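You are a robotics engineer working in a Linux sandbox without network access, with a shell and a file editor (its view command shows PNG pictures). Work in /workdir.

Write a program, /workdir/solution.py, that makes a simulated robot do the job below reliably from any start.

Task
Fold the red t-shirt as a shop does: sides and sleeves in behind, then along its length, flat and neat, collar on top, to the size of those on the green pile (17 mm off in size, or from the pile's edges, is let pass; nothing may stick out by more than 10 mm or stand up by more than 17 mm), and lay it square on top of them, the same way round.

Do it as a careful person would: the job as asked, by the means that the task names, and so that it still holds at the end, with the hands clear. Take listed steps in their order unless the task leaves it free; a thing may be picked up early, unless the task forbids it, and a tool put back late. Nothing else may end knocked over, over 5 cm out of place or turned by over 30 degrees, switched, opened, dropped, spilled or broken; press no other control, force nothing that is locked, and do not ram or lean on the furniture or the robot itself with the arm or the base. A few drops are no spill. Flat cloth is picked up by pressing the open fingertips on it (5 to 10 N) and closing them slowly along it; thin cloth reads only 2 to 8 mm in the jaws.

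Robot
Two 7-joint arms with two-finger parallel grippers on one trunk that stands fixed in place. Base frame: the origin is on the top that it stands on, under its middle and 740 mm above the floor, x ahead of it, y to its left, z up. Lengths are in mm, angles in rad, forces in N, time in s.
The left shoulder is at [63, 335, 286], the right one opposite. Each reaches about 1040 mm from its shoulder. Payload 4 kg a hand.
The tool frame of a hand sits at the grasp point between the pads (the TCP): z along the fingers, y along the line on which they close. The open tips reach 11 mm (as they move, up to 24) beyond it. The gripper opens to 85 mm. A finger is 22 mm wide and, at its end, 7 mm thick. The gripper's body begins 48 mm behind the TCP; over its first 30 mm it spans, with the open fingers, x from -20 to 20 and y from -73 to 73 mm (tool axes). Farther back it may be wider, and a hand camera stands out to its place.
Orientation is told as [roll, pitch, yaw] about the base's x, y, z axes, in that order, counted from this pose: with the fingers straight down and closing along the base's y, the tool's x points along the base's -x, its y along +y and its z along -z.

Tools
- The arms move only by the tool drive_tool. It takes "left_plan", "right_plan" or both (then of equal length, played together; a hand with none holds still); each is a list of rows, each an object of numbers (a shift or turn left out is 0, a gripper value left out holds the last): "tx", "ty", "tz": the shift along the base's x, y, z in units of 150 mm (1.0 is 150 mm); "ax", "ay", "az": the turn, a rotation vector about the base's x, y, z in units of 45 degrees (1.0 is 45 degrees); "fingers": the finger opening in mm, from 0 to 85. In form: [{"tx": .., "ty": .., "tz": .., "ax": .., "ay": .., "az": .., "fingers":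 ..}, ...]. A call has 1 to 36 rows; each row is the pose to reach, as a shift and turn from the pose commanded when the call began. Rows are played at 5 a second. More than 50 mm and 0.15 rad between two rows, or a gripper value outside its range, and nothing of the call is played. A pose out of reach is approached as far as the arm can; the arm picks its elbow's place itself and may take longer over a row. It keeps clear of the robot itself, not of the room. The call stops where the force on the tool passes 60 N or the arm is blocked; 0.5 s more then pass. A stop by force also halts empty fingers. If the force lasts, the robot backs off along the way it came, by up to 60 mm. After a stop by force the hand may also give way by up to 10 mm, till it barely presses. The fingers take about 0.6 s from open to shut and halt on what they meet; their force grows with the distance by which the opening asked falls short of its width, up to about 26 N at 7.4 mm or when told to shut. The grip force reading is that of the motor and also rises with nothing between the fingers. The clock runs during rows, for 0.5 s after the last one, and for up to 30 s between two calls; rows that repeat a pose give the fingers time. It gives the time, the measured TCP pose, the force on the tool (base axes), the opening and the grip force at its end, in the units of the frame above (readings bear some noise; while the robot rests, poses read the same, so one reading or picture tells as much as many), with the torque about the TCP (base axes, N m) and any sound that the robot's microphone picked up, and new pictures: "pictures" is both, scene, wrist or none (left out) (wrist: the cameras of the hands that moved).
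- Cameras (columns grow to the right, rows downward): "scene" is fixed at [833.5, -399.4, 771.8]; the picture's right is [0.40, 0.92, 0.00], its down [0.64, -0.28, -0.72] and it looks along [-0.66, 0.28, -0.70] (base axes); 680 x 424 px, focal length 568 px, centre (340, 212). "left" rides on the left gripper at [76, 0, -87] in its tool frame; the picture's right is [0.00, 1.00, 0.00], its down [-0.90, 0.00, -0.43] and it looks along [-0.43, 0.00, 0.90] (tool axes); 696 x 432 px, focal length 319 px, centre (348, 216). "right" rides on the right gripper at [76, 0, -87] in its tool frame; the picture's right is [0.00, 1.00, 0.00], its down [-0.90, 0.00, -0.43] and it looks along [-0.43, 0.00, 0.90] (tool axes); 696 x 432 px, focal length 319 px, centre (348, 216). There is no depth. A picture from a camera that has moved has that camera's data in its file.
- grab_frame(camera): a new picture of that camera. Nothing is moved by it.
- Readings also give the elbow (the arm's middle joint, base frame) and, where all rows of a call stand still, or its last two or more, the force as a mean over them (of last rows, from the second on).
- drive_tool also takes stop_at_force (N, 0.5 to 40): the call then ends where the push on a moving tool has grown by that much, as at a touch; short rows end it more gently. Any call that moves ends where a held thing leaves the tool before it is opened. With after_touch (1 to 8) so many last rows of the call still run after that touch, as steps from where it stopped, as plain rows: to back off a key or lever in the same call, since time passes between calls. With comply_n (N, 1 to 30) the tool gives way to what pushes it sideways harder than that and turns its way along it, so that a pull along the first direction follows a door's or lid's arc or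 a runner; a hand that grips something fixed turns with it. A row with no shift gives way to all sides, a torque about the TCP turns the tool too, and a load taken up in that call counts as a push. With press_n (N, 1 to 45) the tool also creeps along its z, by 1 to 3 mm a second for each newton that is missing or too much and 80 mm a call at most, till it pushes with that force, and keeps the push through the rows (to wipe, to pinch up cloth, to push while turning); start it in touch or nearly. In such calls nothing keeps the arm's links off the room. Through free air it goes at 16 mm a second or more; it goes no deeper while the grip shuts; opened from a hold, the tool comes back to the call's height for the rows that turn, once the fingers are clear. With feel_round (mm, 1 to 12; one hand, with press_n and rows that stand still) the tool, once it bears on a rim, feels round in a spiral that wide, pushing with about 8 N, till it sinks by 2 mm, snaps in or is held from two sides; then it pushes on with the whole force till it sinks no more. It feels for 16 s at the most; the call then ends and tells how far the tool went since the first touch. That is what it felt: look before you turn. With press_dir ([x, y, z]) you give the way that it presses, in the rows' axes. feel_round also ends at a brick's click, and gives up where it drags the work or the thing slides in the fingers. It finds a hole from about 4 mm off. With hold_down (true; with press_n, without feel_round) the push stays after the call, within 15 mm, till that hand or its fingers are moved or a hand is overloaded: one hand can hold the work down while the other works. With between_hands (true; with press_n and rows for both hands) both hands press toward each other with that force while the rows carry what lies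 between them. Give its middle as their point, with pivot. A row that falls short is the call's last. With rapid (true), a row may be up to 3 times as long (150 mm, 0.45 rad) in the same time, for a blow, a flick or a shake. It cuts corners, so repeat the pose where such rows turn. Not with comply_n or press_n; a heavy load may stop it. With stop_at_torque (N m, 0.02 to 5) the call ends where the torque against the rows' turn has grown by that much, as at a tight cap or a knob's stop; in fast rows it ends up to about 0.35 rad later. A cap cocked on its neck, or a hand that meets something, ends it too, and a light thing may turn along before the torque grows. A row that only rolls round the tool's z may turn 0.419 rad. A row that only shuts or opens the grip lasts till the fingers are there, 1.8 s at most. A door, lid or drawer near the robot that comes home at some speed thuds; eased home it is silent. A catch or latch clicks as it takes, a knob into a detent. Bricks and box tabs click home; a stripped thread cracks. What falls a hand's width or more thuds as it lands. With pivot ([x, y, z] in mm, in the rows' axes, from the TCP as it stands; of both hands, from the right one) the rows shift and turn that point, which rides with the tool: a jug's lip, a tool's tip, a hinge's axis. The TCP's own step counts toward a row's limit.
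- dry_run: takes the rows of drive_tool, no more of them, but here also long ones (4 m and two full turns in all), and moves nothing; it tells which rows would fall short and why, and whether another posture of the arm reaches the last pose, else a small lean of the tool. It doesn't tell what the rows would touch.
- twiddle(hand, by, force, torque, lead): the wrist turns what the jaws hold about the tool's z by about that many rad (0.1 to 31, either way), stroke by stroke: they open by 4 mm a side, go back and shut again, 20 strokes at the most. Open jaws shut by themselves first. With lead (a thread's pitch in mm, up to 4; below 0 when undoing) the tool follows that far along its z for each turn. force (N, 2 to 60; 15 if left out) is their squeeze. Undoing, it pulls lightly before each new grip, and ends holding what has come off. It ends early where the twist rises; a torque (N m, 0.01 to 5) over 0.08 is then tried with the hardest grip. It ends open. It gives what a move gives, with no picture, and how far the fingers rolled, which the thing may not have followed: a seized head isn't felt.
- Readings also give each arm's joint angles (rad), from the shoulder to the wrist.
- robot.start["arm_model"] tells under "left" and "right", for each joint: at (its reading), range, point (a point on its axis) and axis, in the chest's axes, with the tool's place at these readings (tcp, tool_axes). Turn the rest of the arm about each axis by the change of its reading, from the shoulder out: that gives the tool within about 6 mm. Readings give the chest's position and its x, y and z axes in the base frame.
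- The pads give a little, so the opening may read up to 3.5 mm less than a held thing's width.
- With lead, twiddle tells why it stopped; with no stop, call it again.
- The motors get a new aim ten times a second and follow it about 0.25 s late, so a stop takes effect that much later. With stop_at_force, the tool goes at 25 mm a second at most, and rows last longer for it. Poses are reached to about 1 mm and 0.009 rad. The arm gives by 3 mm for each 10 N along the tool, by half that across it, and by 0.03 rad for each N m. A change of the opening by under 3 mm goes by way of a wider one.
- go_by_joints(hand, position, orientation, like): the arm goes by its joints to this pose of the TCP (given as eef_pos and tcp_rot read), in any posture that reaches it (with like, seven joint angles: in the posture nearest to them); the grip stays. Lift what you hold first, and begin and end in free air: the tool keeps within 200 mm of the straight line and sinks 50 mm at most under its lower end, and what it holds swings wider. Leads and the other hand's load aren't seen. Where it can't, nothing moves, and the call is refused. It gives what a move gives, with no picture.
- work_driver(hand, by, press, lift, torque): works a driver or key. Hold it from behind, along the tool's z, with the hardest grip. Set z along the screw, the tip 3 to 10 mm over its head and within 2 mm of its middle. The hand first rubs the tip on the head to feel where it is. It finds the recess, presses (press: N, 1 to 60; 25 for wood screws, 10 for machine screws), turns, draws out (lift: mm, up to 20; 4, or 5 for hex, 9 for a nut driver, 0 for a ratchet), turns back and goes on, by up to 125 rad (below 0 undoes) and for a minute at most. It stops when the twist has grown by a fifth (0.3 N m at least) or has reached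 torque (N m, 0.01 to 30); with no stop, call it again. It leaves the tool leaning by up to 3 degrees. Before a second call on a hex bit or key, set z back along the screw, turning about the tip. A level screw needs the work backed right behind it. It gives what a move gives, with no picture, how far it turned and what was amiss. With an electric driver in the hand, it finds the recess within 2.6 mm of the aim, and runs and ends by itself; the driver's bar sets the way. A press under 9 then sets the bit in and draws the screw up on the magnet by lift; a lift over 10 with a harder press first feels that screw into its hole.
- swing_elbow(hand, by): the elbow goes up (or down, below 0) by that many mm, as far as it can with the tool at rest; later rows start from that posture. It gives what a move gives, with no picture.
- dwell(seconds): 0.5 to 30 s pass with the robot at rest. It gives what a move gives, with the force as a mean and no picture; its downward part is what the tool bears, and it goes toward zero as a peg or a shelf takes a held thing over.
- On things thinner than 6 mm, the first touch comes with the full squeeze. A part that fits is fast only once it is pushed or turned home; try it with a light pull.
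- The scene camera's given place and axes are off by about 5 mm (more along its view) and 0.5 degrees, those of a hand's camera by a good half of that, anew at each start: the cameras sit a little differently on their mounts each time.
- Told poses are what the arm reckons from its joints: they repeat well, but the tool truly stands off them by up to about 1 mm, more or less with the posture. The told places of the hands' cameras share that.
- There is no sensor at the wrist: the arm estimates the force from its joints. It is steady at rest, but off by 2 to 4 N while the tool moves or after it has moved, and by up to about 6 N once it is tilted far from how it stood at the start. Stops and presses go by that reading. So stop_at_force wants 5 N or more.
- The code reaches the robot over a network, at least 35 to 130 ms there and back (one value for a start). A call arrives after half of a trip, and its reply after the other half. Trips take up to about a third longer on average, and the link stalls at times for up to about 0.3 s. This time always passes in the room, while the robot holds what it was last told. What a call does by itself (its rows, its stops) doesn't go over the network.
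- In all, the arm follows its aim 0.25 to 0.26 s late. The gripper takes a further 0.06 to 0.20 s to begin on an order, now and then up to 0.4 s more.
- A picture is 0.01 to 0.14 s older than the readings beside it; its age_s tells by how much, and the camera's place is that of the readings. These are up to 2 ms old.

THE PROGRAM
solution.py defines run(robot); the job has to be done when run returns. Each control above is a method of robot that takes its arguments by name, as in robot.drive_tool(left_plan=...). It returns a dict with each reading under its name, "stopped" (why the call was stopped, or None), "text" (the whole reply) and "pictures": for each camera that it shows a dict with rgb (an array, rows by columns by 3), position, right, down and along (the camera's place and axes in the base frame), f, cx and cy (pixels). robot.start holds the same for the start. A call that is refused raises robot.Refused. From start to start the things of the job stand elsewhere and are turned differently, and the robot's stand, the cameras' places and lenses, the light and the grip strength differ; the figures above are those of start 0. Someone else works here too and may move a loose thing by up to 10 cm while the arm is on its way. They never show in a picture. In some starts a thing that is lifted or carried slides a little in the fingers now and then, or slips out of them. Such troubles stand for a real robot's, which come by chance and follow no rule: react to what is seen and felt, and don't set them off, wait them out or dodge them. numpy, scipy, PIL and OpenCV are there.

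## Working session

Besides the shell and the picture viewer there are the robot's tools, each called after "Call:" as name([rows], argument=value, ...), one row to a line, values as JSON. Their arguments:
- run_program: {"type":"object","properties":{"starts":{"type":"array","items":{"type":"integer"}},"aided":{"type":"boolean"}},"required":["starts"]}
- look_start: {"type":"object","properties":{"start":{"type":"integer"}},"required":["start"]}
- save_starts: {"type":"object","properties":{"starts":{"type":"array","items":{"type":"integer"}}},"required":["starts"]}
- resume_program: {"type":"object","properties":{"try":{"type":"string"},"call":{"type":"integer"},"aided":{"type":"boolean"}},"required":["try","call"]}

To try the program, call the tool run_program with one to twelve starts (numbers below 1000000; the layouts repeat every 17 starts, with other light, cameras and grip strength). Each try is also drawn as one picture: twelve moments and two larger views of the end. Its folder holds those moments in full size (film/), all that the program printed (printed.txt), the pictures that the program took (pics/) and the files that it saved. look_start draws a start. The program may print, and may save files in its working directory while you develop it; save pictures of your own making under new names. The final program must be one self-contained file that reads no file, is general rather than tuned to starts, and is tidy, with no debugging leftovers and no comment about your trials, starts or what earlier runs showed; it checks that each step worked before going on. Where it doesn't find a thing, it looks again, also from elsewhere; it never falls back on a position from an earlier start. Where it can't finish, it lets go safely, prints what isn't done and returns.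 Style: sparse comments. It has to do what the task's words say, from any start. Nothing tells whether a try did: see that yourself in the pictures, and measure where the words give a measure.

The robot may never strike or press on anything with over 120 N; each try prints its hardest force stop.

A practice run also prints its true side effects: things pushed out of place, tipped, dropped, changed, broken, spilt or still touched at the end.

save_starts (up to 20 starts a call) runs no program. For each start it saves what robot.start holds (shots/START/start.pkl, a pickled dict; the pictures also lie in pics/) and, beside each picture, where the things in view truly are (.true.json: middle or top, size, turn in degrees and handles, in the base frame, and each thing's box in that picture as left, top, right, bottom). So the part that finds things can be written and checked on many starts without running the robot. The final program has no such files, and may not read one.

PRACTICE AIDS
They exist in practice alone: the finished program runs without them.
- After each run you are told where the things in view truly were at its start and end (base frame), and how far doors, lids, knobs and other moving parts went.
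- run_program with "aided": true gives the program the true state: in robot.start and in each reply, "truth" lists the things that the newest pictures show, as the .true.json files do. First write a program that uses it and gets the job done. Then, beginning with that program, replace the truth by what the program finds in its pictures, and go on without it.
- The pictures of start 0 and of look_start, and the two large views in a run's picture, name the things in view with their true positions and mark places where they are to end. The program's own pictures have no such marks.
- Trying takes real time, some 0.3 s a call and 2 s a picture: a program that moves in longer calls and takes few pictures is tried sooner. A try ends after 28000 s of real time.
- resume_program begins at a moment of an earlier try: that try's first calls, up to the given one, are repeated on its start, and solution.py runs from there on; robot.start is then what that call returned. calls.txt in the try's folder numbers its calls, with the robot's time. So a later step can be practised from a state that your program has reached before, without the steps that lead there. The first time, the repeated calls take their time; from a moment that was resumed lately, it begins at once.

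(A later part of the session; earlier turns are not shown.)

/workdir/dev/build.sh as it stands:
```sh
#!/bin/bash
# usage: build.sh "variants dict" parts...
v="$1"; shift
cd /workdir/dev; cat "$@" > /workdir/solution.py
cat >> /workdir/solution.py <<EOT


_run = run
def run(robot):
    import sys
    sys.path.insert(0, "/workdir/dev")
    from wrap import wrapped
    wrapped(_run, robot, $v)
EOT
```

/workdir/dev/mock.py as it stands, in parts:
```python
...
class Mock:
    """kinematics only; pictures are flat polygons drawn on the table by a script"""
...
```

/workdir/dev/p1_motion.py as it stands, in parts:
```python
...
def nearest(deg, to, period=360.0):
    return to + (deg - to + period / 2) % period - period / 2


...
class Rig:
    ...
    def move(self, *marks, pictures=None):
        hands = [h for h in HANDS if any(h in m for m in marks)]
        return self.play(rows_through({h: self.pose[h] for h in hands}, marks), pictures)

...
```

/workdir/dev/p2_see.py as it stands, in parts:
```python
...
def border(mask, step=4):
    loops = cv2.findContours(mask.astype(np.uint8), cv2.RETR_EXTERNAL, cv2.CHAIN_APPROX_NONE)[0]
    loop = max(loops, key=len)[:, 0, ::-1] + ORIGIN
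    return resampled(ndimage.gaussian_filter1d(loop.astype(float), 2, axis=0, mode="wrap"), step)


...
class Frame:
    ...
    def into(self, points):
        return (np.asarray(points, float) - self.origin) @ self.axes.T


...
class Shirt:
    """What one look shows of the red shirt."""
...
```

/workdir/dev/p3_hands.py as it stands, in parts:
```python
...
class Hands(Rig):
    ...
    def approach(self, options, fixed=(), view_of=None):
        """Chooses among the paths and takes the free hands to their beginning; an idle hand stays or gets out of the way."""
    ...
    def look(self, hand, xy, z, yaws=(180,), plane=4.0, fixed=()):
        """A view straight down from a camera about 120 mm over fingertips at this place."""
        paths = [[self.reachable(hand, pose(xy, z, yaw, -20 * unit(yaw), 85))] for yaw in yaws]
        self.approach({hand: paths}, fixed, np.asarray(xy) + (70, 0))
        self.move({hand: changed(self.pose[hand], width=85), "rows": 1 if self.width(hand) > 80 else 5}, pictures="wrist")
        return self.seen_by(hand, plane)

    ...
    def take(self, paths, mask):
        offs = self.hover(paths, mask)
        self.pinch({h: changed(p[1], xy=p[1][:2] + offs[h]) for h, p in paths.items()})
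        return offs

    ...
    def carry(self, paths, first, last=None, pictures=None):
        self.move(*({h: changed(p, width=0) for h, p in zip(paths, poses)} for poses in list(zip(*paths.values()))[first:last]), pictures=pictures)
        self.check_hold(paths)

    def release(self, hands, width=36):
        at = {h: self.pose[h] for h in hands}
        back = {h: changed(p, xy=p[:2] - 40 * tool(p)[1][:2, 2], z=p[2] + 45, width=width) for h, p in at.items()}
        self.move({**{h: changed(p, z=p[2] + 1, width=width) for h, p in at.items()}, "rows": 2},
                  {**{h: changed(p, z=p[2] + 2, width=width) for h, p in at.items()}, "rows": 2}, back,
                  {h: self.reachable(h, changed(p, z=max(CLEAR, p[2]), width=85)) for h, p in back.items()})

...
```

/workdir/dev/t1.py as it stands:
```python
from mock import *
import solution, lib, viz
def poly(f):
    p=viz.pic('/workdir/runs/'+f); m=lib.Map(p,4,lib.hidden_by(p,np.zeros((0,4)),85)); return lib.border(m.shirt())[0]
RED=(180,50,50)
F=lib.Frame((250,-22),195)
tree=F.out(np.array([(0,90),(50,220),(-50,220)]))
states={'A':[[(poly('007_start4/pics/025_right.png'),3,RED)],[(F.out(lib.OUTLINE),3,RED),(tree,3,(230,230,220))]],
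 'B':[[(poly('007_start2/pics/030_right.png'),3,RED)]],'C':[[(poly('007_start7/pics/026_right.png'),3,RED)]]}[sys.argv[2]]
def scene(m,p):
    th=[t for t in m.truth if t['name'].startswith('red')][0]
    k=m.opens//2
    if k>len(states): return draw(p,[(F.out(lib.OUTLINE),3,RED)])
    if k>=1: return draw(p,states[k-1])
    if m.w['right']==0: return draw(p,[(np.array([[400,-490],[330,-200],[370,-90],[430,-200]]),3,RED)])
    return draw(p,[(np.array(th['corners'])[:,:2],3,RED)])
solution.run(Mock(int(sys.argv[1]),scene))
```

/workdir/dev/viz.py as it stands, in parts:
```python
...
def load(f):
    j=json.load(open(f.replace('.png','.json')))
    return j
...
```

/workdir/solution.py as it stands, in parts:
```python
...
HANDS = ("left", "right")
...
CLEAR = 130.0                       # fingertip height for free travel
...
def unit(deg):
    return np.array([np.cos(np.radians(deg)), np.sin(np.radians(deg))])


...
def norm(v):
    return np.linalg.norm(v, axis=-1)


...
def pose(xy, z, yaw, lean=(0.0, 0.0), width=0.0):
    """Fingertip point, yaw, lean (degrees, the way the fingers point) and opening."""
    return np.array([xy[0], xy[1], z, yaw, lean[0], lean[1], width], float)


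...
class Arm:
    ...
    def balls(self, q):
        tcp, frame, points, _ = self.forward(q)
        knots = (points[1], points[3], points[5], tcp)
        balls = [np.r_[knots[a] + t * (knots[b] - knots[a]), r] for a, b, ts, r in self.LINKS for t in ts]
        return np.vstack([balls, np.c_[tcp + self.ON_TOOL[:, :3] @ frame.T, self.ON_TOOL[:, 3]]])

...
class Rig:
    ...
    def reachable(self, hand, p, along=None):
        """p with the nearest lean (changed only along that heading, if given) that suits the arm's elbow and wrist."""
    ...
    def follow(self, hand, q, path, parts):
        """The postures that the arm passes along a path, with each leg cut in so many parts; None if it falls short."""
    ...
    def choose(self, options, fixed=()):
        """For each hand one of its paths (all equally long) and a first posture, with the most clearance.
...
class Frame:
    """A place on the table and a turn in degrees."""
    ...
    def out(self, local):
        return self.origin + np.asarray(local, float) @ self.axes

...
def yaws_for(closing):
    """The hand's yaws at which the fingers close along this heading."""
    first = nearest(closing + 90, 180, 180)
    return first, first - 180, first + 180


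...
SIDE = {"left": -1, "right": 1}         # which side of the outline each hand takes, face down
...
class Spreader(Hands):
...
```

```bash
cd /workdir; cat runs/010_start26/log.txt; cat dev/diag.py dev/t3.py dev/t4.py; cat dev/mock.py; cat runs/009_start26/log.txt | tail -40
```

```text
approach clear 77 {'right': array([ 0.8, -0.3,  0. ,  2. ,  0.3,  1.2, -0.9])}
#1 drive t183.4 r1 | r [292, -190, 353] F[1, 0, 0] w84.8/0 pics:right
strip [ -98.4 -221.1] [ 98.4 221.1] 185.3835105895996
approach clear -17 {'left': array([ 0.8,  1. , -0.4,  0.7,  0.3,  1.4, -1.1]), 'right': array([ 0.4,  0.1,  0. ,  2.3, -0. ,  0.7, -0.3])}
Traceback (most recent call last):
  File "/workdir/dev/wrap.py", line 41, in wrapped
    run(Logged(robot, variants.get(s, {})))
    ~~~^^^^^^^^^^^^^^^^^^^^^^^^^^^^^^^^^^^^
  File "solution.py", line 802, in run
    paths = g.approach(options)
  File "solution.py", line 569, in approach
    raise Trouble("out of reach")
<run_path>.Trouble: out of reach
import numpy as np, sys
def why(g, options, S, fixed=()):
    for hand, paths in options.items():
        for i, path in enumerate(paths):
            rows = path[:1] + [a + (b - a) * t for a, b in zip(path, path[1:]) for t in (1 / 3, 2 / 3, 1)]
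            out=[]
            for sw in (0,) if hand in fixed else (0,-36,36):
                arm=g.arm[hand]; q=g.joints(hand) if hand in fixed else arm.posture(rows[0], sw)
                if q is None: out.append('noIK'); continue
                worst=(1e9,'')
                for k,p in enumerate(rows):
                    q=arm.solve(q,p)
                    if q is None: worst=(-999,'short@%.1f'%(k/3)); break
                    b=arm.balls(q); sl=np.minimum(q-arm.limit[:,0],arm.limit[:,1]-q)
                    for v,n in ((arm.slack(q)+10,'j%d'%(sl.argmin()+1)),(S.gap(b[2:],g.trunk),'trunk'),((S.ROOM_LEFT-b[1:,1]-b[1:,3]).min(),'wall'),((b[:,0]-b[:,3]-S.ROOM_BACK).min(),'back')):
                        if v<worst[0]: worst=(v,'%s@%.1f'%(n,k/3))
                out.append('%.0f %s'%worst)
            print('   ',hand,i,'yaw %.0f>%.0f'%(path[0][3],path[-1][3]),out)
from mock import *
import solution as S, lib, viz, diag
def shirt(f):
    p=viz.pic('/workdir/runs/'+f); return S.Shirt(S.Map(p,4,S.hidden_by(p,np.zeros((0,4)),85)))
class G(S.Spreader):
    var={}
    def lay(self,choices,mask):
        for o in choices:
            c=self.plan(o)[0]; print('  clear %.0f'%c, {h:np.round(p[0][1][:2]).tolist() for h,p in o.items()})
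            if c<3 and len(sys.argv)>1: diag.why(self,o,S)
    def by_far_ends(self,*a): print('  ends')
g=G(Mock(7))
for f in '007_start7/pics/026_right.png 007_start4/pics/025_right.png 007_start2/pics/030_right.png 007_start16/pics/047_right.png'.split():
    g.spread_step(shirt(f),0)
print(g.arm['right'].limit.round(2).tolist(), g.arm['right'].upper,g.arm['right'].fore,g.arm['right'].hand)
import sys, runpy
sys.path.insert(0,'/workdir')
import numpy as np, solution as S
old=S.Hands.approach
def ap(self,options,fixed=(),view_of=None):
    clear,paths,goals=self.plan(options,fixed,view_of)
    for h,path in (paths or {}).items():
        if len(path)>1:
            q=goals[h][1] if h in goals else self.joints(h)
            rows=S.rows_through({h:path[0]},[{h:p} for p in path[1:]])[h]
            qs=self.follow(h,q,rows)
            rows = path[:1] + [a + (b - a) * t for a, b in zip(path, path[1:]) for t in (1 / 3, 2 / 3, 1)]
            q3=np.array(self.follow(h,q,rows))
            print('QQ',h,np.round(q,1).tolist(),'q2min %.2f'%q3[:,1].min(),'end',np.round(q3[-1],1).tolist(),'fine',None if qs is None else np.round(qs[-1],1).tolist())
    return old(self,options,fixed,view_of)
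S.Hands.approach=ap
runpy.run_path('t1.py',run_name='__main__')
import pickle, json, numpy as np, sys, cv2
sys.path.insert(0, "/workdir")
from kin import *
class Refused(Exception): pass
class Mock:
    """kinematics only; pictures are flat polygons drawn on the table by a script"""
    Refused = Refused
    def __init__(self, s, scene=None):
        self.s = s; self.scene = scene; self.npic = 0
        self.start = pickle.load(open(f"/workdir/shots/{s}/start.pkl", "rb"))
        self.truth = self.start["truth"] = json.load(open(f"/workdir/shots/{s}/pics/000_scene.true.json"))["things"]
        self.arm = {h: Arm(self.start, h) for h in ("left", "right")}
        self.q = {h: np.array(self.start[h + "_joint angles"]) for h in self.arm}
        self.cmd = {h: self.arm[h].fk(self.q[h])[:2] for h in self.arm}
        self.t = 0; self.w = {h: 85 for h in self.arm}; self.opens = 0
    def cam(self, h):
        x, R, _, _ = self.arm[h].fk(self.q[h])
        return dict(position=x + R @ [76, 0, -87], right=R @ [0, 1, 0], down=R @ [-.9024, 0, -.4308], along=R @ [-.4308, 0, .9024], f=318.8, cx=348., cy=216.)
    def reply(self, cams=()):
        r = dict(self.start); r["time"] = self.t; r["text"] = ""
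        for h in self.arm:
            x, R, P, A = self.arm[h].fk(self.q[h])
            r[h + "_eef_pos"] = x; r[h + "_tcp_rot"] = Rot.from_matrix(R @ R0).as_euler("xyz"); r[h + "_joint angles"] = self.q[h].tolist(); r[h+"_width"]=max(3.5,self.w[h])
            if P[3, 1] > 372 or P[5, 1] > 385: print("   !! WALL", h, P[3], P[5])
        r["pictures"] = {}
        for c in cams:
            p = self.cam(c); p["rgb"] = self.scene(self, p); r["pictures"][c] = p
        r["truth"] = self.truth
        return r
    def drive_tool(self, left_plan=None, right_plan=None, rapid=False, pictures=None, **kw):
        for h, plan in (("left", left_plan), ("right", right_plan)):
            if not plan: continue
            assert len(plan) <= 36
            p0, Ra = self.cmd[h]; pl, Rl = p0, Ra
            for i, row in enumerate(plan):
                p = p0 + 150 * np.array([row.get(k, 0) for k in ("tx", "ty", "tz")])
                R = Rot.from_rotvec(np.pi / 4 * np.array([row.get(k, 0) for k in ("ax", "ay", "az")])).as_matrix() @ Ra
                k = 3 if rapid else 1
                assert np.linalg.norm(p - pl) <= 50 * k and np.linalg.norm(Rot.from_matrix(R @ Rl.T).as_rotvec()) <= .15 * k, (h, i, p - pl)
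                pl, Rl = p, R
                self.q[h], e, f = self.arm[h].ik(p, R, self.q[h])
                w = row.get("fingers", self.w[h])
                if self.w[h] == 0 and w > 0: self.opens += 1
                self.w[h] = w
                if e > 2 or f > .02: print("   !! short", h, i, p, round(e), round(f, 2), np.round(self.q[h], 2).tolist())
                P = self.arm[h].fk(self.q[h])[2]
                if P[3, 1] > 372 or P[5, 1] > 385: print("   !! WALL", h, P[3], P[5])
            self.cmd[h] = p, R
        self.t += .6 + .2 * len(left_plan or right_plan)
        return self.reply([h for h, p in (("left", left_plan), ("right", right_plan)) if p] if pictures else ())
    def go_by_joints(self, hand, position, orientation, like):
        R = Rot.from_euler("xyz", orientation).as_matrix() @ R0
        q, e, f = self.arm[hand].ik(np.array(position), R, like)
        self.t += 1.2 + 1.5 * np.abs(q - self.q[hand]).max(); self.q[hand] = q; self.cmd[hand] = np.array(position), R
        return self.reply()
    def grab_frame(self, camera): self.t += .1; return self.reply([camera])
    def dwell(self, seconds): self.t += seconds; return self.reply()
def draw(p, polys):
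    im = np.full((432, 696, 3), 150, np.uint8)
    for poly, z, col in polys:
        v = np.c_[poly, np.full(len(poly), z)] - p["position"]; d = np.maximum(v @ p["along"], 1)
        uv = np.c_[p["cx"] + p["f"] * (v @ p["right"]) / d, p["cy"] + p["f"] * (v @ p["down"]) / d]
        cv2.fillPoly(im, [np.clip(uv, -1e4, 1e4).round().astype(np.int32)], col)
    return im
#2 go_by t114.2 r4 | l [357, -36, 154] F[-1, 0, -1] w85.2/0
      T [[214, -475, 12], [510, -405, 3], [443, -103, 1], [123, -164, 1]] neck [254.0, -35.0, 2.0] top 31.0 open 0.92 {}
#3 go_by t118.3 r6 | r [449, -408, 154] F[0, 1, 3] w85.2/0
#4 drive t119.4 r8 | l [357, -36, 78] F[-1, 1, -1] w40.4/0 | r [448, -407, 79] F[0, 1, 0] w40.4/0 pics:right,left
drift {'left': array([0., 3.]), 'right': array([ 0., -3.])}
#5 drive t120.8 r10 | l [358, -34, 25] F[-1, 1, 4] w40.8/0 | r [450, -411, 25] F[-1, 0, 6] w40.4/0
      T [[214, -475, 12], [509, -405, 3], [443, -103, 1], [123, -164, 1]] neck [254.0, -35.0, 2.0] top 31.0 open 0.92 {}
#6 drive t128.9 r40 | l [358, -34, 27] F[0, 0, 1] w3.2/24 | r [450, -410, 27] F[0, 1, 5] w6.4/2
      T [[230, -474, 7], [493, -412, 2], [443, -102, 1], [126, -166, 1]] neck [268.0, -32.0, 2.0] top 31.0 open 0.88 {}
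#7 drive t130.8 r51 | l [232, -70, 189] F[-1, 0, -2] w3.2/24 | r [323, -441, 188] F[0, 0, 1] w3.6/24 pics:scene,right,left
      T [[227, -475, 11], [332, -451, 118], [264, -110, 27], [126, -166, 1]] neck [214.0, -50.0, 73.0] top 177.0 open 0.41 {}
#8 drive t133.3 r66 | l [456, -2, 36] F[-3, 2, -1] w3.2/24 | r [490, -387, 35] F[1, -1, 4] w3.6/24 pics:scene,right,left
      T [[250, -427, 5], [443, -406, 3], [331, -77, 3], [150, -124, 2]] neck [353.0, 5.0, 2.0] top 25.0 open 0.77 {}
#9 drive t135.9 r74 | l [473, 2, 152] F[-1, 1, -2] w85.2/0 | r [506, -383, 152] F[0, 2, 0] w84.8/0
      T [[250, -427, 5], [443, -406, 3], [331, -77, 2], [150, -124, 2]] neck [352.0, 5.0, 2.0] top 24.0 open 0.77 {}
approach clear 77 {'right': array([ 0.8, -0.3,  0. ,  2. ,  0.3,  1.2, -0.9]), 'left': array([ 0.3,  0.4,  0. ,  1.3, -0. ,  1.5,  0.2])}
#10 go_by t139.4 r75 | r [291, -190, 353] F[0, 0, 0] w84.8/0
#11 go_by t142.3 r77 | l [520, 190, 324] F[-2, 0, -2] w85.2/0
#12 drive t143.1 r78 | r [292, -190, 353] F[1, 1, 1] w84.8/0 pics:right
far edge 0.009504124951752263 -8.823652210032567 1.3686436660680925
approach clear 32 {'left': array([ 0.6,  0.5, -0.6,  1.9,  0.4,  0.9,  0.1]), 'right': array([-1.3,  0.3, -1.1,  2.3,  0.4,  0.8, -1.7])}
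#13 go_by t147.0 r82 | l [274, -18, 154] F[0, 1, -1] w85.2/0
#14 go_by t153.2 r85 | r [304, -412, 154] F[0, 1, 2] w84.8/0
#15 drive t154.3 r87 | l [273, -18, 79] F[-2, 0, 0] w39.6/0 | r [304, -414, 79] F[-1, 1, 2] w40.0/0 pics:right,left
drift {'left': array([-2.,  2.]), 'right': array([ 0., -3.])}
#16 drive t156.3 r93 | l [272, -16, 25] F[-2, 0, 3] w40.0/0 | r [305, -418, 26] F[1, 1, 10] w40.4/1
      T [[252, -427, 5], [442, -406, 3], [331, -77, 2], [150, -124, 2]] neck [352.0, 5.0, 2.0] top 24.0 open 0.77 {}
#17 drive t163.8 r122 | l [272, -17, 26] F[-2, -1, 1] w3.6/24 | r [304, -418, 28] F[-1, 0, 9] w6.4/2
      T [[269, -430, 5], [439, -407, 1], [327, -76, 1], [153, -112, 4]] neck [337.0, 4.0, 2.0] top 24.0 open 0.74 {}
#18 drive t165.8 r135 | l [443, -4, 179] F[-3, 0, -2] w3.2/23 | r [473, -399, 179] F[-1, -1, 2] w3.2/24 pics:scene,right,left
      T [[459, -412, 116], [438, -406, 2], [328, -75, 3], [406, -74, 22]] neck [441.0, 12.0, 84.0] top 171.0 open 0.25 {}
#19 drive t168.0 r152 | l [263, -19, 36] F[0, 0, 0] w3.2/24 | r [301, -419, 37] F[0, 2, 2] w3.2/24 pics:scene,right,left
      T [[335, -419, 2], [438, -406, 1], [325, -74, 2], [384, -72, 17]] neck [340.0, 3.0, 2.0] top 30.0 open 0.55 {}
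#20 drive t170.8 r161 | l [246, -20, 152] F[-2, 0, -1] w85.2/0 | r [296, -431, 152] F[0, 0, 0] w84.8/0
      T [[337, -421, 2], [439, -406, 2], [325, -74, 2], [385, -72, 17]] neck [342.0, 2.0, 2.0] top 28.0 open 0.55 {}
approach clear 77 {'right': array([ 0.8, -0.3,  0. ,  2. ,  0.3,  1.2, -0.9]), 'left': array([ 0.3,  0.4,  0. ,  1.3, -0. ,  1.5,  0.2])}
#21 go_by t178.1 r165 | r [292, -190, 353] F[2, -1, 3] w84.8/0
#22 go_by t181.8 r168 | l [520, 190, 324] F[-2, -1, -2] w85.2/0
#23 drive t182.6 r169 | r [292, -190, 352] F[1, 0, 0] w84.8/0 pics:right
#24 drive t183.5 r170 | r [292, -190, 353] F[1, 0, -1] w84.8/0 pics:scene
```

View /workdir/runs/010_start26/film.png

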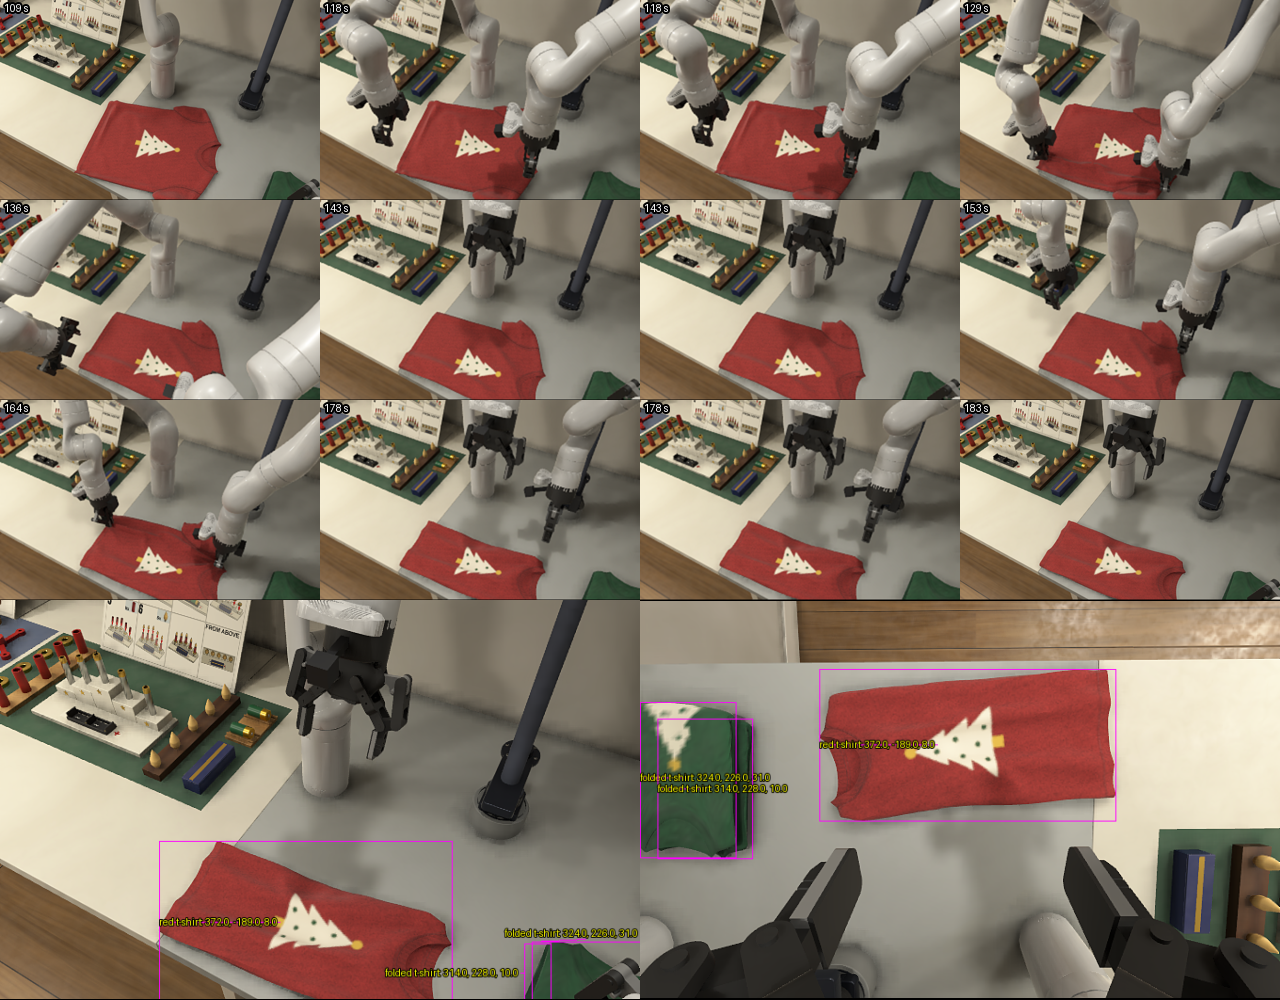

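```bash
cd /workdir/dev; ls ../shots | tr '\n' ' '; cat > t5.py <<'E'
from mock import *
import solution as S, diag
from solution import *
g=S.Spreader(Mock(9))
def paths_for(spots,pile,turn,leanhold=0,w=44):
    span = norm(spots["left"] - spots["right"])
    mid = (spots["left"] + spots["right"]) / 2
    a0, a1 = turn - 180, pile.turn - 180
    end = pile.out((0, 114.5 - 12))
    f = pile.axes[1]
    stations = [(mid, 60, a0, 0), (mid, 170, a0, 0), (mid, 290, a0, 0), (mid + (-20, 120), 290, (a0 + a1) / 2, 0), (end - 235 * f, 290, a1, 0), (end - 235 * f, 262, a1, 0),
                (end - 185 * f, 232, a1, 0), (end - 120 * f, 160, a1, 10), (end - 50 * f, 92, a1, 20), (end - 15 * f, 68, a1, 25), (end, 62, a1, 25)]
    options = {}
    for h in HANDS:
        options[h] = []
        for yaw in yaws_for(turn + 90):
            path = [g.reachable(h, pose(spots[h], z, yaw, width=44), yaw) for z in (CLEAR, 3)]
            path += [g.reachable(h, pose(c - SIDE[h] * span / 2 * unit(a), z, yaw + a - a0, -lean * f)) for c, z, a, lean in stations]
            options[h].append(path)
    return options
o=paths_for({"left":np.array([455,-195.]),"right":np.array([295,-210.])},Frame((324,226),265),185)
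np.set_printoptions(precision=0,suppress=True,linewidth=200)
print(np.array(o['left'][0]));print(np.array(o['right'][0]))
diag.why(g,o,S)
c,ch=g.choose(o);print(c,ch)
b={h:np.array([g.arm[h].balls(q) for q in g.follow(h,ch[h][1],o[h][ch[h][0]],1)]) for h in HANDS}
for k in range(len(b['left'])):
    d=norm(b['left'][k][:,None,:3]-b['right'][k][None,:,:3])-b['left'][k][:,None,3]-b['right'][k][None,:,3]
    print(k,round(d.min()),np.unravel_index(d.argmin(),d.shape))
E
python t5.py
```

```text
0 1 10 11 12 13 14 15 16 2 3 4 5 6 7 8 9 [[ 455. -195.  130.  185.    0.    0.   44.]
 [ 455. -195.    3.  185.    0.    0.   44.]
 [ 455. -195.   60.  185.    0.    0.    0.]
 [ 455. -195.  170.  185.    0.    0.    0.]
 [ 455. -195.  290.  185.    2.   -8.    0.]
 [ 412.  -26.  290.  225.    0.    0.    0.]
 [ 199.  318.  290.  265.    0.    0.    0.]
 [ 199.  318.  262.  265.    0.    0.    0.]
 [ 249.  313.  232.  265.    0.    0.    0.]
 [ 314.  308.  160.  265.  -10.    1.    0.]
 [ 383.  301.   92.  265.  -20.    2.    0.]
 [ 418.  298.   68.  265.  -25.    2.    0.]
 [ 433.  297.   62.  265.  -25.    2.    0.]]
[[ 295. -210.  130.  185.    0.    0.   44.]
 [ 295. -210.    3.  185.   -2.   -0.   44.]
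 [ 295. -210.   60.  185.    0.    0.    0.]
 [ 295. -210.  170.  185.    0.    0.    0.]
 [ 295. -210.  290.  185.    0.    0.    0.]
 [ 298. -139.  290.  225.    0.    0.    0.]
 [ 185.  158.  290.  265.    0.    0.    0.]
 [ 185.  158.  262.  265.    0.    0.    0.]
 [ 235.  153.  232.  265.    0.    0.    0.]
 [ 300.  147.  160.  265.  -10.    1.    0.]
 [ 369.  141.   92.  265.  -20.    2.    0.]
 [ 404.  138.   68.  265.  -25.    2.    0.]
 [ 419.  137.   62.  265.  -25.    2.    0.]]
    left 0 yaw 185>265 ['-88 wall@6.0', '-14 wall@10.0', '-224 wall@7.0']
    left 1 yaw 5>85 ['-88 wall@6.0', '-14 wall@10.0', '-224 wall@7.0']
    left 2 yaw 365>445 ['-88 wall@6.0', '-14 wall@10.0', '-224 wall@7.0']
    right 0 yaw 185>265 ['29 j4@1.3', '-25 trunk@7.0', '36 j4@1.0']
    right 1 yaw 5>85 ['-223 j7@12.0', '-25 trunk@7.0', '-130 j7@12.0']
    right 2 yaw 365>445 ['-223 j7@12.0', '-25 trunk@7.0', '-130 j7@12.0']
-17.26633806618502 {'left': (0, array([ 1.,  1., -0.,  1.,  0.,  1., -1.])), 'right': (0, array([ 0.,  0.,  0.,  2., -0.,  1., -0.]))}
0 -9 (np.int64(14), np.int64(12))
1 -13 (np.int64(14), np.int64(12))
2 -9 (np.int64(14), np.int64(12))
3 -9 (np.int64(14), np.int64(12))
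4 -9 (np.int64(14), np.int64(12))
5 -9 (np.int64(14), np.int64(12))
6 -8 (np.int64(14), np.int64(12))
7 -9 (np.int64(14), np.int64(12))
8 -9 (np.int64(14), np.int64(12))
9 -9 (np.int64(14), np.int64(12))
10 -9 (np.int64(14), np.int64(12))
11 -9 (np.int64(14), np.int64(12))
12 -9 (np.int64(14), np.int64(12))
```

```bash
cd /workdir/dev; cat > t5.py <<'E'
from mock import *
import solution as S, diag, json
from solution import *
np.set_printoptions(precision=0,suppress=True,linewidth=200)
g=S.Spreader(Mock(9))
a=g.arm['left'];print(a.upper,a.fore,a.hand,a.limit.round(2).tolist())
piles=[]
for s in range(17):
    t=json.load(open(f"/workdir/shots/{s}/pics/000_scene.true.json"))["things"]
    p=max([x for x in t if x['name'].startswith('folded')],key=lambda x:x.get('centre',x.get('middle'))[2])
    piles.append(p)
print(piles[0])
for s,p in enumerate(piles): print(s,p.get('centre'),p.get('yaw_deg',p.get('yaw')))
E
python t5.py
```

```text
420.83200204289034 314.36653885838246 309.500037281234 [[-3.05, 3.05], [-2.2, 2.2], [-3.05, 3.05], [0.03, 2.53], [-3.05, 3.05], [-2.04, 2.04], [-3.05, 3.05]]Traceback (most recent call last):
  File "/workdir/dev/t5.py", line 10, in <module>
    p=max([x for x in t if x['name'].startswith('folded')],key=lambda x:x.get('centre',x.get('middle'))[2])
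ValueError: max() iterable argument is empty
```

```bash
cd /workdir/dev; python -c "
import json
t=json.load(open('/workdir/shots/9/pics/000_scene.true.json'))
print(json.dumps(t)[:2500])"
```

```text
{"time_s": 0.0, "things": [{"name": "red t-shirt", "centre": [282.0, -39.0, 26.0], "corners": [[388.0, -89.0, 5.0], [354.0, 31.0, 31.0], [196.0, 64.0, 7.0], [234.0, -143.0, 8.0]], "top_z": 73.0, "own_corners": [[265.0, -30.0, 1.0], [291.0, -92.0, 1.0], [308.0, -130.0, 5.0], [226.0, 42.0, 1.0]], "lies_open": 0.24, "neck": [267.0, -153.0, 1.0], "box": [344, 300, 525, 407]}, {"name": "folded t-shirt", "centre": [324.0, 226.0, 31.0], "size": [189.0, 229.0, 21.0], "yaw": 85.0, "tilt": 0, "foot_top_z": [21.0, 42.0], "box": [578, 340, 680, 424]}, {"name": "folded t-shirt", "centre": [314.0, 228.0, 10.0], "size": [189.0, 229.0, 21.0], "yaw": 82.0, "tilt": 0, "foot_top_z": [-2.0, 22.0], "box": [568, 347, 579, 424]}]}
```

```bash
cd /workdir/dev; cat > piles.py <<'E'
import json,glob
PILES=[]
for s in range(17):
    t=[x for f in glob.glob(f"/workdir/shots/{s}/pics/*.true.json") for x in json.load(open(f))["things"] if x['name'].startswith('folded')]
    if t:
        p=max(t,key=lambda x:x['centre'][2]); PILES.append((s,p['centre'][:2],p['yaw'],p['centre'][2]))
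if __name__=='__main__':
    for p in PILES: print(p)
E
python piles.py
```

```text
(0, [302.0, 251.0], 65.0, 31.0)
(1, [326.0, 261.0], 100.0, 31.0)
(3, [326.0, 131.0], 91.0, 31.0)
(4, [328.0, 141.0], 73.0, 31.0)
(6, [375.0, 181.0], 66.0, 31.0)
(7, [268.0, 183.0], 74.0, 31.0)
(8, [303.0, 195.0], 104.0, 31.0)
(9, [324.0, 226.0], 85.0, 31.0)
(10, [322.0, 205.0], 110.0, 31.0)
(11, [301.0, 268.0], 117.0, 31.0)
(12, [273.0, 222.0], 90.0, 31.0)
(13, [377.0, 149.0], 85.0, 31.0)
(14, [308.0, 216.0], 121.0, 31.0)
(15, [329.0, 129.0], 83.0, 31.0)
(16, [345.0, 271.0], 85.0, 31.0)
```

```bash
cd /workdir/dev; grep -h -o '"name": "folded[^}]*' ../runs/006_start2/pics/001_*.true.json ../runs/006_start5/pics/001_*.true.json | cut -c1-130; cat > t5.py <<'E'
from mock import *
import solution as S, diag, json
from solution import *
from piles import PILES
np.set_printoptions(precision=0,suppress=True,linewidth=200)
g=S.Spreader(Mock(9))
def paths_for(spots,pile,turn,part):
    span = norm(spots["left"] - spots["right"])
    mid = (spots["left"] + spots["right"]) / 2
    a0, a1 = turn - 180, pile.turn - 180
    end = pile.out((0, 114.5 - 12))
    f = pile.axes[1]
    stations = [(mid, 60, a0, 0), (mid, 290, a0, 0), (mid + (-20, 120), 290, (a0 + a1) / 2, 0), (end - 215 * f, 290, a1, 0),
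                (end - 185 * f, 232, a1, 0), (end - 120 * f, 160, a1, 10), (end - 50 * f, 92, a1, 20), (end, 62, a1, 25)]
    options = {}
    for h in HANDS:
        options[h] = []
        for yaw in yaws_for(turn + 90)[:1]:
            ap=6*SIDE[h]
            path = [g.reachable(h, pose(spots[h], z, yaw, ap*unit(a0), width=44), yaw) for z in (CLEAR, 3)]
            path += [g.reachable(h, pose(c - SIDE[h] * span / 2 * unit(a), z, yaw + a - a0, -lean * f+ap*unit(a))) for c, z, a, lean in stations]
            options[h].append(path[part])
    return options
for s,c,yaw,_ in PILES:
    out=[]
    for part in (slice(None),slice(0,5),slice(4,None)):
        o=paths_for({"left":np.array([458,-195.]),"right":np.array([292,-210.])},Frame(c,yaw+180),185,part)
        cl,ch=g.choose(o); out.append(round(cl))
    print(s,c,yaw,out); diag.why(g,o,S)
E
python t5.py
```

```text
0 [302.0, 251.0] 65.0 [-42, 7, -42]
    left 0 yaw 215>245 ['-42 wall@1.0', '-70 wall@3.7', '-209 wall@1.0']
    right 0 yaw 215>245 ['53 trunk@1.3', '-62 trunk@1.3', '53 trunk@1.3']
1 [326.0, 261.0] 100.0 [-47, 2, -47]
    left 0 yaw 232>280 ['-47 wall@5.0', '-114 wall@5.0', '-233 wall@4.0']
    right 0 yaw 232>280 ['129 trunk@1.0', '-39 trunk@2.3', '125 j6@4.0']
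3 [326.0, 131.0] 91.0 [2, 5, 10]
    left 0 yaw 228>271 ['-48 wall@1.0', '-73 wall@4.0', '-161 wall@1.0']
    right 0 yaw 228>271 ['125 trunk@1.0', '-6 trunk@2.7', '136 trunk@1.0']
4 [328.0, 141.0] 73.0 [7, 7, 14]
    left 0 yaw 219>253 ['-18 wall@1.0', '-56 wall@3.0', '-164 wall@1.0']
    right 0 yaw 219>253 ['98 trunk@1.0', '-14 trunk@2.7', '115 trunk@1.0']
6 [375.0, 181.0] 66.0 [7, 7, 16]
    left 0 yaw 216>246 ['20 wall@1.0', '-70 wall@3.0', '-103 wall@1.0']
    right 0 yaw 216>246 ['117 trunk@1.0', '-29 trunk@2.3', '148 trunk@1.0']
7 [268.0, 183.0] 74.0 [2, 7, 2]
    left 0 yaw 220>254 ['-54 wall@1.0', '-55 wall@3.7', '-226 wall@1.0']
    right 0 yaw 220>254 ['56 trunk@1.0', '-54 trunk@1.0', '82 trunk@1.0']
8 [303.0, 195.0] 104.0 [-17, 1, -14]
    left 0 yaw 234>284 ['-74 wall@1.0', '-106 wall@5.0', '-204 wall@1.3']
    right 0 yaw 234>284 ['121 j6@5.0', '-25 trunk@2.7', '96 j6@5.0']
9 [324.0, 226.0] 85.0 [6, 6, 1]
    left 0 yaw 225>265 ['-28 wall@1.0', '-87 wall@4.0', '-214 wall@1.0']
    right 0 yaw 225>265 ['105 trunk@1.0', '-39 trunk@2.3', '135 trunk@1.0']
10 [322.0, 205.0] 110.0 [-22, 0, -26]
    left 0 yaw 238>290 ['-76 wall@1.0', '-117 wall@5.0', '-109 wall@5.0']
    right 0 yaw 238>290 ['147 trunk@1.0', '-18 trunk@2.3', '114 j6@4.0']
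11 [301.0, 268.0] 117.0 [-101, -3, -101]
    left 0 yaw 241>297 ['-101 wall@5.0', '-124 wall@5.0', '-115 wall@5.0']
    right 0 yaw 241>297 ['134 wall@5.0', '-33 trunk@2.0', '118 j6@4.0']
12 [273.0, 222.0] 90.0 [-6, 5, -7]
    left 0 yaw 228>270 ['-61 wall@1.0', '-79 wall@5.0', '-239 wall@2.0']
    right 0 yaw 228>270 ['82 trunk@1.0', '-49 trunk@2.7', '109 trunk@2.0']
13 [377.0, 149.0] 85.0 [6, 6, 11]
    left 0 yaw 225>265 ['-7 wall@1.0', '-74 wall@3.3', '-140 wall@1.0']
    right 0 yaw 225>265 ['145 trunk@1.0', '-3 trunk@2.3', '152 j6@5.0']
14 [308.0, 216.0] 121.0 [-60, -4, -60]
    left 0 yaw 243>301 ['-84 wall@1.0', '-121 wall@5.0', '-118 wall@5.0']
    right 0 yaw 243>301 ['117 j6@4.0', '-16 trunk@2.3', '87 j6@4.0']
15 [329.0, 129.0] 83.0 [7, 7, 12]
    left 0 yaw 224>263 ['-35 wall@1.0', '-61 wall@3.3', '-160 wall@1.0']
    right 0 yaw 224>263 ['113 trunk@1.0', '-7 trunk@2.7', '124 trunk@1.0']
16 [345.0, 271.0] 85.0 [-38, 6, -38]
    left 0 yaw 225>265 ['-38 wall@1.0', '-104 wall@4.0', '-208 wall@1.0']
    right 0 yaw 225>265 ['114 trunk@1.0', '-54 trunk@2.0', '114 trunk@1.0']grep: ../runs/006_start2/pics/001_*.true.json: No such file or directory
grep: ../runs/006_start5/pics/001_*.true.json: No such file or directory
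```

```bash
cd /workdir/dev; cat > t5.py <<'E'
from mock import *
import solution as S, diag, json, time
from solution import *
from piles import PILES
np.set_printoptions(precision=0,suppress=True,linewidth=200)
g=S.Spreader(Mock(9))
def paths_for(spots,pile,turn,side,fw,apart=7):
    span = norm(spots["left"] - spots["right"])
    mid = (spots["left"] + spots["right"]) / 2
    a0, a1 = turn - 180, pile.turn - 180
    end = pile.out((0, 114.5 - 12))
    f = pile.axes[1]
    stations = [(mid, 60, a0, 0, 0), (mid, 290, a0, 0, 0), (mid + (-20, 120), 290, (a0 + a1) / 2, fw/2, .5), (end - 215 * f, 290, a1, fw,1),
                (end - 185 * f, 232, a1, fw,1), (end - 120 * f, 160, a1, fw,1), (end - 50 * f, 92, a1, 20,1), (end, 62, a1, 25,1)]
    options = {}
    for h in HANDS:
        options[h] = []
        for yaw in yaws_for(turn + 90)[:1]:
            ap=apart*SIDE[h]
            path = [g.reachable(h, pose(spots[h], z, yaw, ap*unit(a0), width=44), yaw) for z in (CLEAR, 3)]
            path += [g.reachable(h, pose(c - SIDE[h] * span / 2 * unit(a), z, yaw + a - a0, -lean * f+(ap+k*side)*unit(a))) for c, z, a, lean,k in stations]
            options[h].append(path)
    return options
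for s,c,yaw,_ in PILES+[(99,(270,275),120,0),(99,(270,275),60,0),(99,(380,275),120,0)]:
    out=[]
    for side in (10,20,32):
      for fw in (0,20):
        o=paths_for({"left":np.array([458,-195.]),"right":np.array([292,-210.])},Frame(c,yaw+180),185,side,fw)
        cl,ch=g.choose(o); out.append(round(cl))
    print(s,c,yaw,out)
E
time python t5.py
```

```text
0 [302.0, 251.0] 65.0 [-17, -1, 2, 7, 3, 7]
1 [326.0, 261.0] 100.0 [-20, -20, -8, 2, 7, 7]
3 [326.0, 131.0] 91.0 [7, 7, 7, 7, 7, 7]
4 [328.0, 141.0] 73.0 [7, 7, 7, 7, 7, 7]
6 [375.0, 181.0] 66.0 [7, 7, 7, 7, 7, 7]
7 [268.0, 183.0] 74.0 [3, 7, -6, 7, -8, 7]
8 [303.0, 195.0] 104.0 [3, 7, 7, 7, 7, 7]
9 [324.0, 226.0] 85.0 [3, 7, 7, 7, 7, 7]
10 [322.0, 205.0] 110.0 [3, 7, 2, 7, 7, 7]
11 [301.0, 268.0] 117.0 [-66, -66, -39, -39, -14, -14]
12 [273.0, 222.0] 90.0 [-20, 7, -9, 7, -5, 7]
13 [377.0, 149.0] 85.0 [7, 7, 7, 7, 7, 7]
14 [308.0, 216.0] 121.0 [-21, -21, -13, 4, 4, 4]
15 [329.0, 129.0] 83.0 [7, 7, 7, 7, 7, 7]
16 [345.0, 271.0] 85.0 [-13, -9, 6, 7, 7, 7]
99 (270, 275) 120 [-79, -79, -52, -52, -25, -25]
99 (270, 275) 60 [-44, -24, -30, -5, -7, 7]
99 (380, 275) 120 [-79, -79, -52, -52, -25, -25]
real	1m25.772s
user	1m24.730s
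sys	0m1.208s
```

```bash
cd /workdir/dev; cat > p9_exp.py <<'E'


class Exp(Spreader):
    pass


def run(robot):
    g = Exp(robot)
    g.var = robot.var
    shirt = Shirt(g.look("right", (300, -190), 330, plane=10))
    pts = border(shirt.mask, 2)[0]
    (cx, cy), _, ang = cv2.minAreaRect(pts.astype(np.float32))
    fr = Frame((cx, cy), nearest(ang, 185, 90))
    u, v = fr.axes
    loc = fr.into(pts)
    print("strip", loc.min(0), loc.max(0), fr.turn)
    at = loc[:, 1].min() + 232
    line = loc[np.abs(loc[:, 1] - at) < 15]
    spots = {"left": fr.out((line[:, 0].min() + 12, at)), "right": fr.out((line[:, 0].max() - 12, at))}
    span = norm(spots["left"] - spots["right"])
    pile = Frame((324, 226), 85 + 180)     # u toward the right hand, v from the collar to the fold
    mid = (spots["left"] + spots["right"]) / 2
    a0, a1 = fr.turn - 180, pile.turn - 180
    end = pile.out((0, 114.5 - 12))
    f = pile.axes[1]
    side, fw = 20, 15
    stations = [(mid, 60, a0, 0, 0), (mid, 170, a0, 0, 0), (mid, 300, a0, 0, 0), (mid + (-20, 120), 300, (a0 + a1) / 2, fw / 2, .5), (end - 215 * f, 300, a1, fw, 1),
                (end - 215 * f, 262, a1, fw, 1), (end - 175 * f, 225, a1, fw, 1), (end - 115 * f, 160, a1, fw, 1), (end - 50 * f, 92, a1, 20, 1), (end - 15 * f, 68, a1, 20, 1), (end, 62, a1, 20, 1)]
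    options = {}
    for h in HANDS:
        options[h] = []
        for yaw in yaws_for(fr.turn + 90):
            ap = 7 * SIDE[h]
            path = [g.reachable(h, pose(spots[h], z, yaw, ap * unit(a0), width=44), yaw) for z in (CLEAR, 3)]
            path += [g.reachable(h, pose(c - SIDE[h] * span / 2 * unit(a), z, yaw + a - a0, -lean * f + (ap + k * side) * unit(a))) for c, z, a, lean, k in stations]
            options[h].append(path)
    paths = g.approach(options)
    print(paths["left"][-1], paths["right"][-1])
    g.take(paths, shirt.mask)
    g.carry(paths, 2, 5, pictures="both")
    g.carry(paths, 5, 7, pictures="both")
    g.carry(paths, 7, 9, pictures="both")
    g.carry(paths, 9, pictures="both")
    g.release(HANDS, 34)
    g.look("left", pile.origin - (60, 0), 250)
    g.move({"left": g.pose["left"]}, pictures="scene")
E
./build.sh "{}" p1_motion.py p2_see.py p3_hands.py p4_spread.py p9_exp.py
```

```text
(no output)
```

Call:
resume_program(try="009_start26", call=52, aided=true)

```text
start 26: the program ran to its end; ended at 226 s after 15 calls; force stops 0; side effects: none; picture: runs/011_start26/film.png
truly, at the start (base frame, mm): red t-shirt middle [282.0, -39.0, 26.0], its own corners (two of the hem, then the upper outer ends) [[265.0, -30.0, 1.0], [291.0, -92.0, 1.0], [308.0, -130.0, 5.0], [226.0, 42.0, 1.0]], the middle of its top edge [267.0, -153.0, 1.0], 24% lying open; folded t-shirt middle [324.0, 226.0, 31.0], turned 85.0 degrees; folded t-shirt middle [314.0, 228.0, 10.0], turned 82.0 degrees; battery cover middle [147.0, -550.0, 16.0], turned 180.0 degrees
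truly, at the end (base frame, mm): red t-shirt middle [338.0, 224.0, 55.0], its own corners (two of the hem, then the upper outer ends) [[257.0, 170.0, 51.0], [284.0, 325.0, 60.0], [271.0, 246.0, 53.0], [284.0, 229.0, 56.0]], the middle of its top edge [223.0, 219.0, 43.0], 32% lying open; folded t-shirt middle [314.0, 228.0, 10.0], turned 82.0 degrees; battery cover middle [147.0, -550.0, 16.0], turned 180.0 degrees
```

View /workdir/runs/011_start26/film.png

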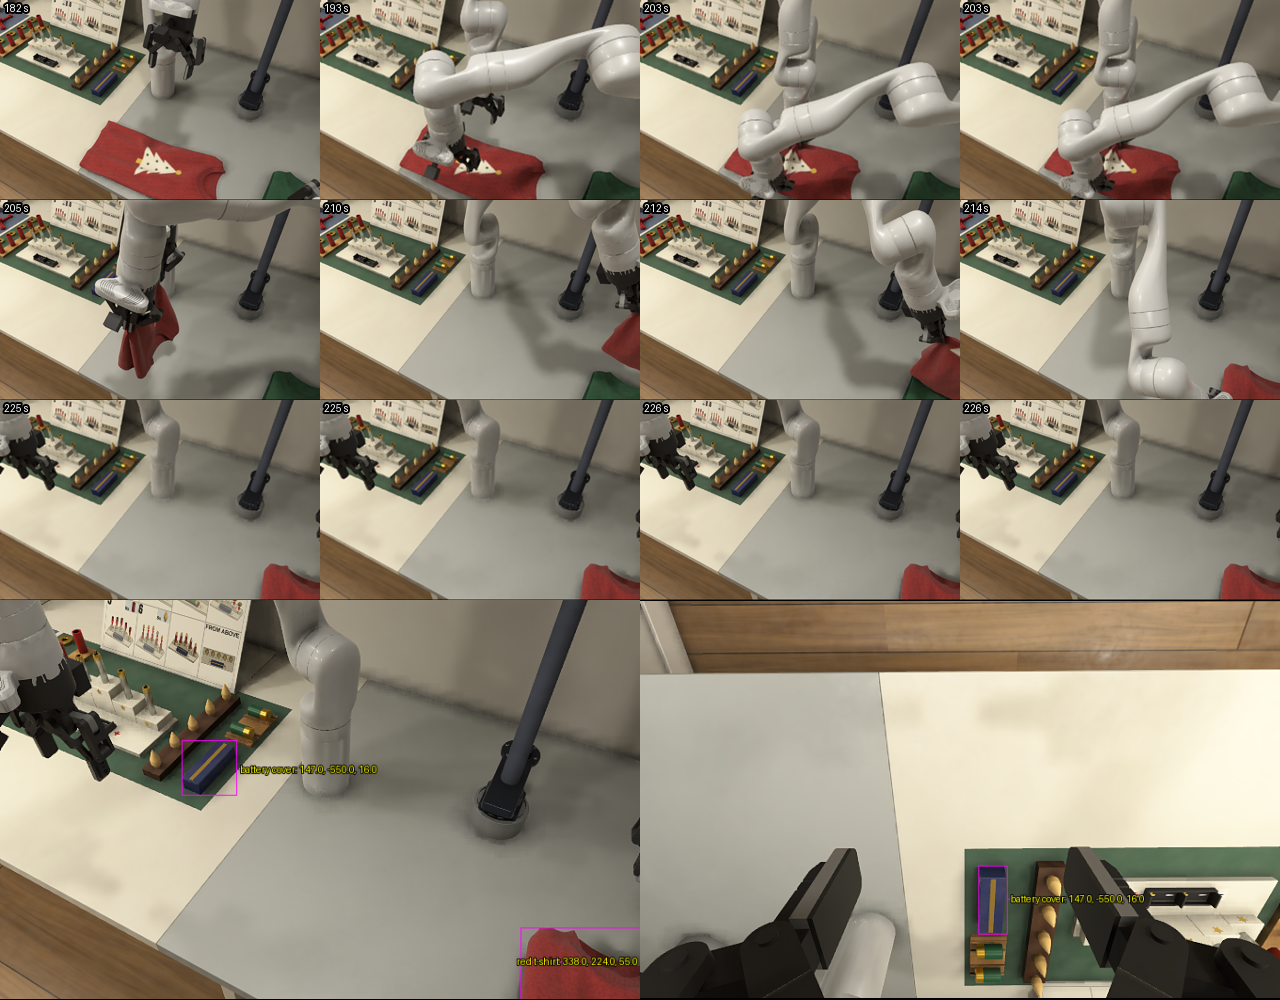

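```bash
cd /workdir; cat runs/011_start26/log.txt; ls runs/011_start26/pics runs/011_start26/film
```

```text
approach clear 77 {'right': array([ 0.8, -0.3,  0. ,  2. ,  0.3,  1.2, -0.9])}
#1 drive t183.4 r1 | r [292, -190, 353] F[1, 0, 0] w84.8/0 pics:right
strip [ -97.  -218.1] [ 97.  218.1] 185.40919160842896
approach clear 4 {'left': array([ 0.8,  1.1, -0.3,  0.6,  0.3,  1.5, -1.1]), 'right': array([ 0.5,  0.1,  0. ,  2.4,  0.1,  0.6, -0.5])}
#2 go_by t187.9 r5 | r [292, -223, 153] F[1, 2, 3] w84.8/0
      T [[337, -421, 2], [439, -406, 2], [325, -74, 2], [385, -72, 17]] neck [342.0, 2.0, 2.0] top 28.0 open 0.55 {}
#3 go_by t192.5 r8 | l [459, -207, 154] F[-1, 1, -1] w85.2/0
[433.2 298.5  62.  265.  -18.8  14.7   0. ] [419.  135.6  62.  265.  -17.6  28.6   0. ]
#4 drive t193.7 r11 | l [460, -207, 82] F[-1, 1, -1] w44.8/0 | r [295, -223, 81] F[1, 0, 2] w44.0/0 pics:right,left
drift {'left': array([6., 0.]), 'right': array([-3.,  0.])}
#5 drive t194.9 r14 | l [466, -206, 26] F[-2, 0, 0] w44.8/0 | r [293, -222, 26] F[0, 0, 3] w44.0/1
      T [[337, -421, 2], [439, -406, 2], [325, -74, 2], [385, -72, 17]] neck [342.0, 2.0, 2.0] top 25.0 open 0.55 {}
#6 drive t202.9 r60 | l [466, -206, 29] F[-1, 0, -1] w6.4/5 | r [293, -222, 29] F[0, 1, 3] w7.6/6
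      T [[335, -403, 2], [437, -388, 2], [326, -86, 2], [389, -87, 17]] neck [346.0, -12.0, 2.0] top 33.0 open 0.52 {}
#7 drive t205.2 r74 | l [457, -203, 323] F[-1, -1, -2] w6.4/4 | r [292, -223, 323] F[0, -2, 0] w7.2/5 pics:scene,right,left
      T [[312, -234, 116], [445, -220, 113], [379, -242, 138], [373, -226, 146]] neck [357.0, -193.0, 92.0] top 321.0 open 0.11 {}
#8 drive t209.6 r99 | l [226, 311, 323] F[-2, -1, -1] w6.0/4 | r [210, 142, 321] F[-1, -1, 0] w6.8/4 pics:scene,right,left
      T [[204, 170, 118], [216, 321, 111], [224, 252, 129], [219, 230, 150]] neck [191.0, 219.0, 96.0] top 323.0 open 0.12 {}
#9 drive t211.5 r114 | l [264, 308, 248] F[-2, 0, -1] w6.0/4 | r [249, 140, 246] F[-2, 0, 1] w6.8/4 pics:scene,right,left
      T [[243, 168, 45], [245, 319, 43], [262, 248, 54], [263, 223, 73]] neck [202.0, 216.0, 28.0] top 248.0 open 0.13 {}
#10 drive t213.5 r137 | l [441, 293, 84] F[-2, 0, -1] w6.4/4 | r [426, 124, 82] F[-1, 0, 1] w6.8/3 pics:scene,right,left
      T [[257, 170, 52], [286, 324, 61], [273, 246, 53], [285, 229, 56]] neck [223.0, 219.0, 43.0] top 84.0 open 0.32 {}
#11 drive t216.4 r159 | l [453, 283, 152] F[-3, 0, -1] w85.2/0 | r [437, 106, 151] F[0, 1, 1] w85.2/0
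      T [[257, 170, 51], [284, 325, 60], [271, 246, 53], [284, 229, 56]] neck [223.0, 219.0, 43.0] top 77.0 open 0.32 {}
approach clear -9 {'left': array([ 0.3, -0.4, -0.3,  2.3,  0.1,  0.9, -0.6]), 'right': array([-0.4,  0.3,  0. ,  1.6, -0. ,  1.3,  0.4])}
#12 go_by t220.7 r163 | l [256, 226, 273] F[-2, 0, -1] w85.2/0
#13 go_by t224.7 r167 | r [440, -500, 304] F[0, 1, 0] w85.2/0
#14 drive t225.4 r169 | l [256, 226, 273] F[-1, 0, -1] w85.2/0 pics:left
#15 drive t226.3 r171 | l [256, 226, 273] F[-1, -1, -1] w85.2/0 pics:scene
runs/011_start26/film:
00_182s.png
01_193s.png
02_203s.png
03_203s.png
04_205s.png
05_210s.png
06_212s.png
07_214s.png
08_225s.png
09_225s.png
10_226s.png
11_226s.png

runs/011_start26/pics:
078_right.json
078_right.png
079_right.json
079_right.png
083_left.json
083_left.png
083_right.json
083_right.png
087_left.json
087_left.png
087_right.json
087_right.png
087_scene.json
087_scene.png
088_left.json
088_left.png
088_right.json
088_right.png
088_scene.json
088_scene.png
089_left.json
089_left.png
089_right.json
089_right.png
089_scene.json
089_scene.png
090_left.json
090_left.png
090_right.json
090_right.png
090_scene.json
090_scene.png
094_left.json
094_left.png
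096_scene.json
096_scene.png
```

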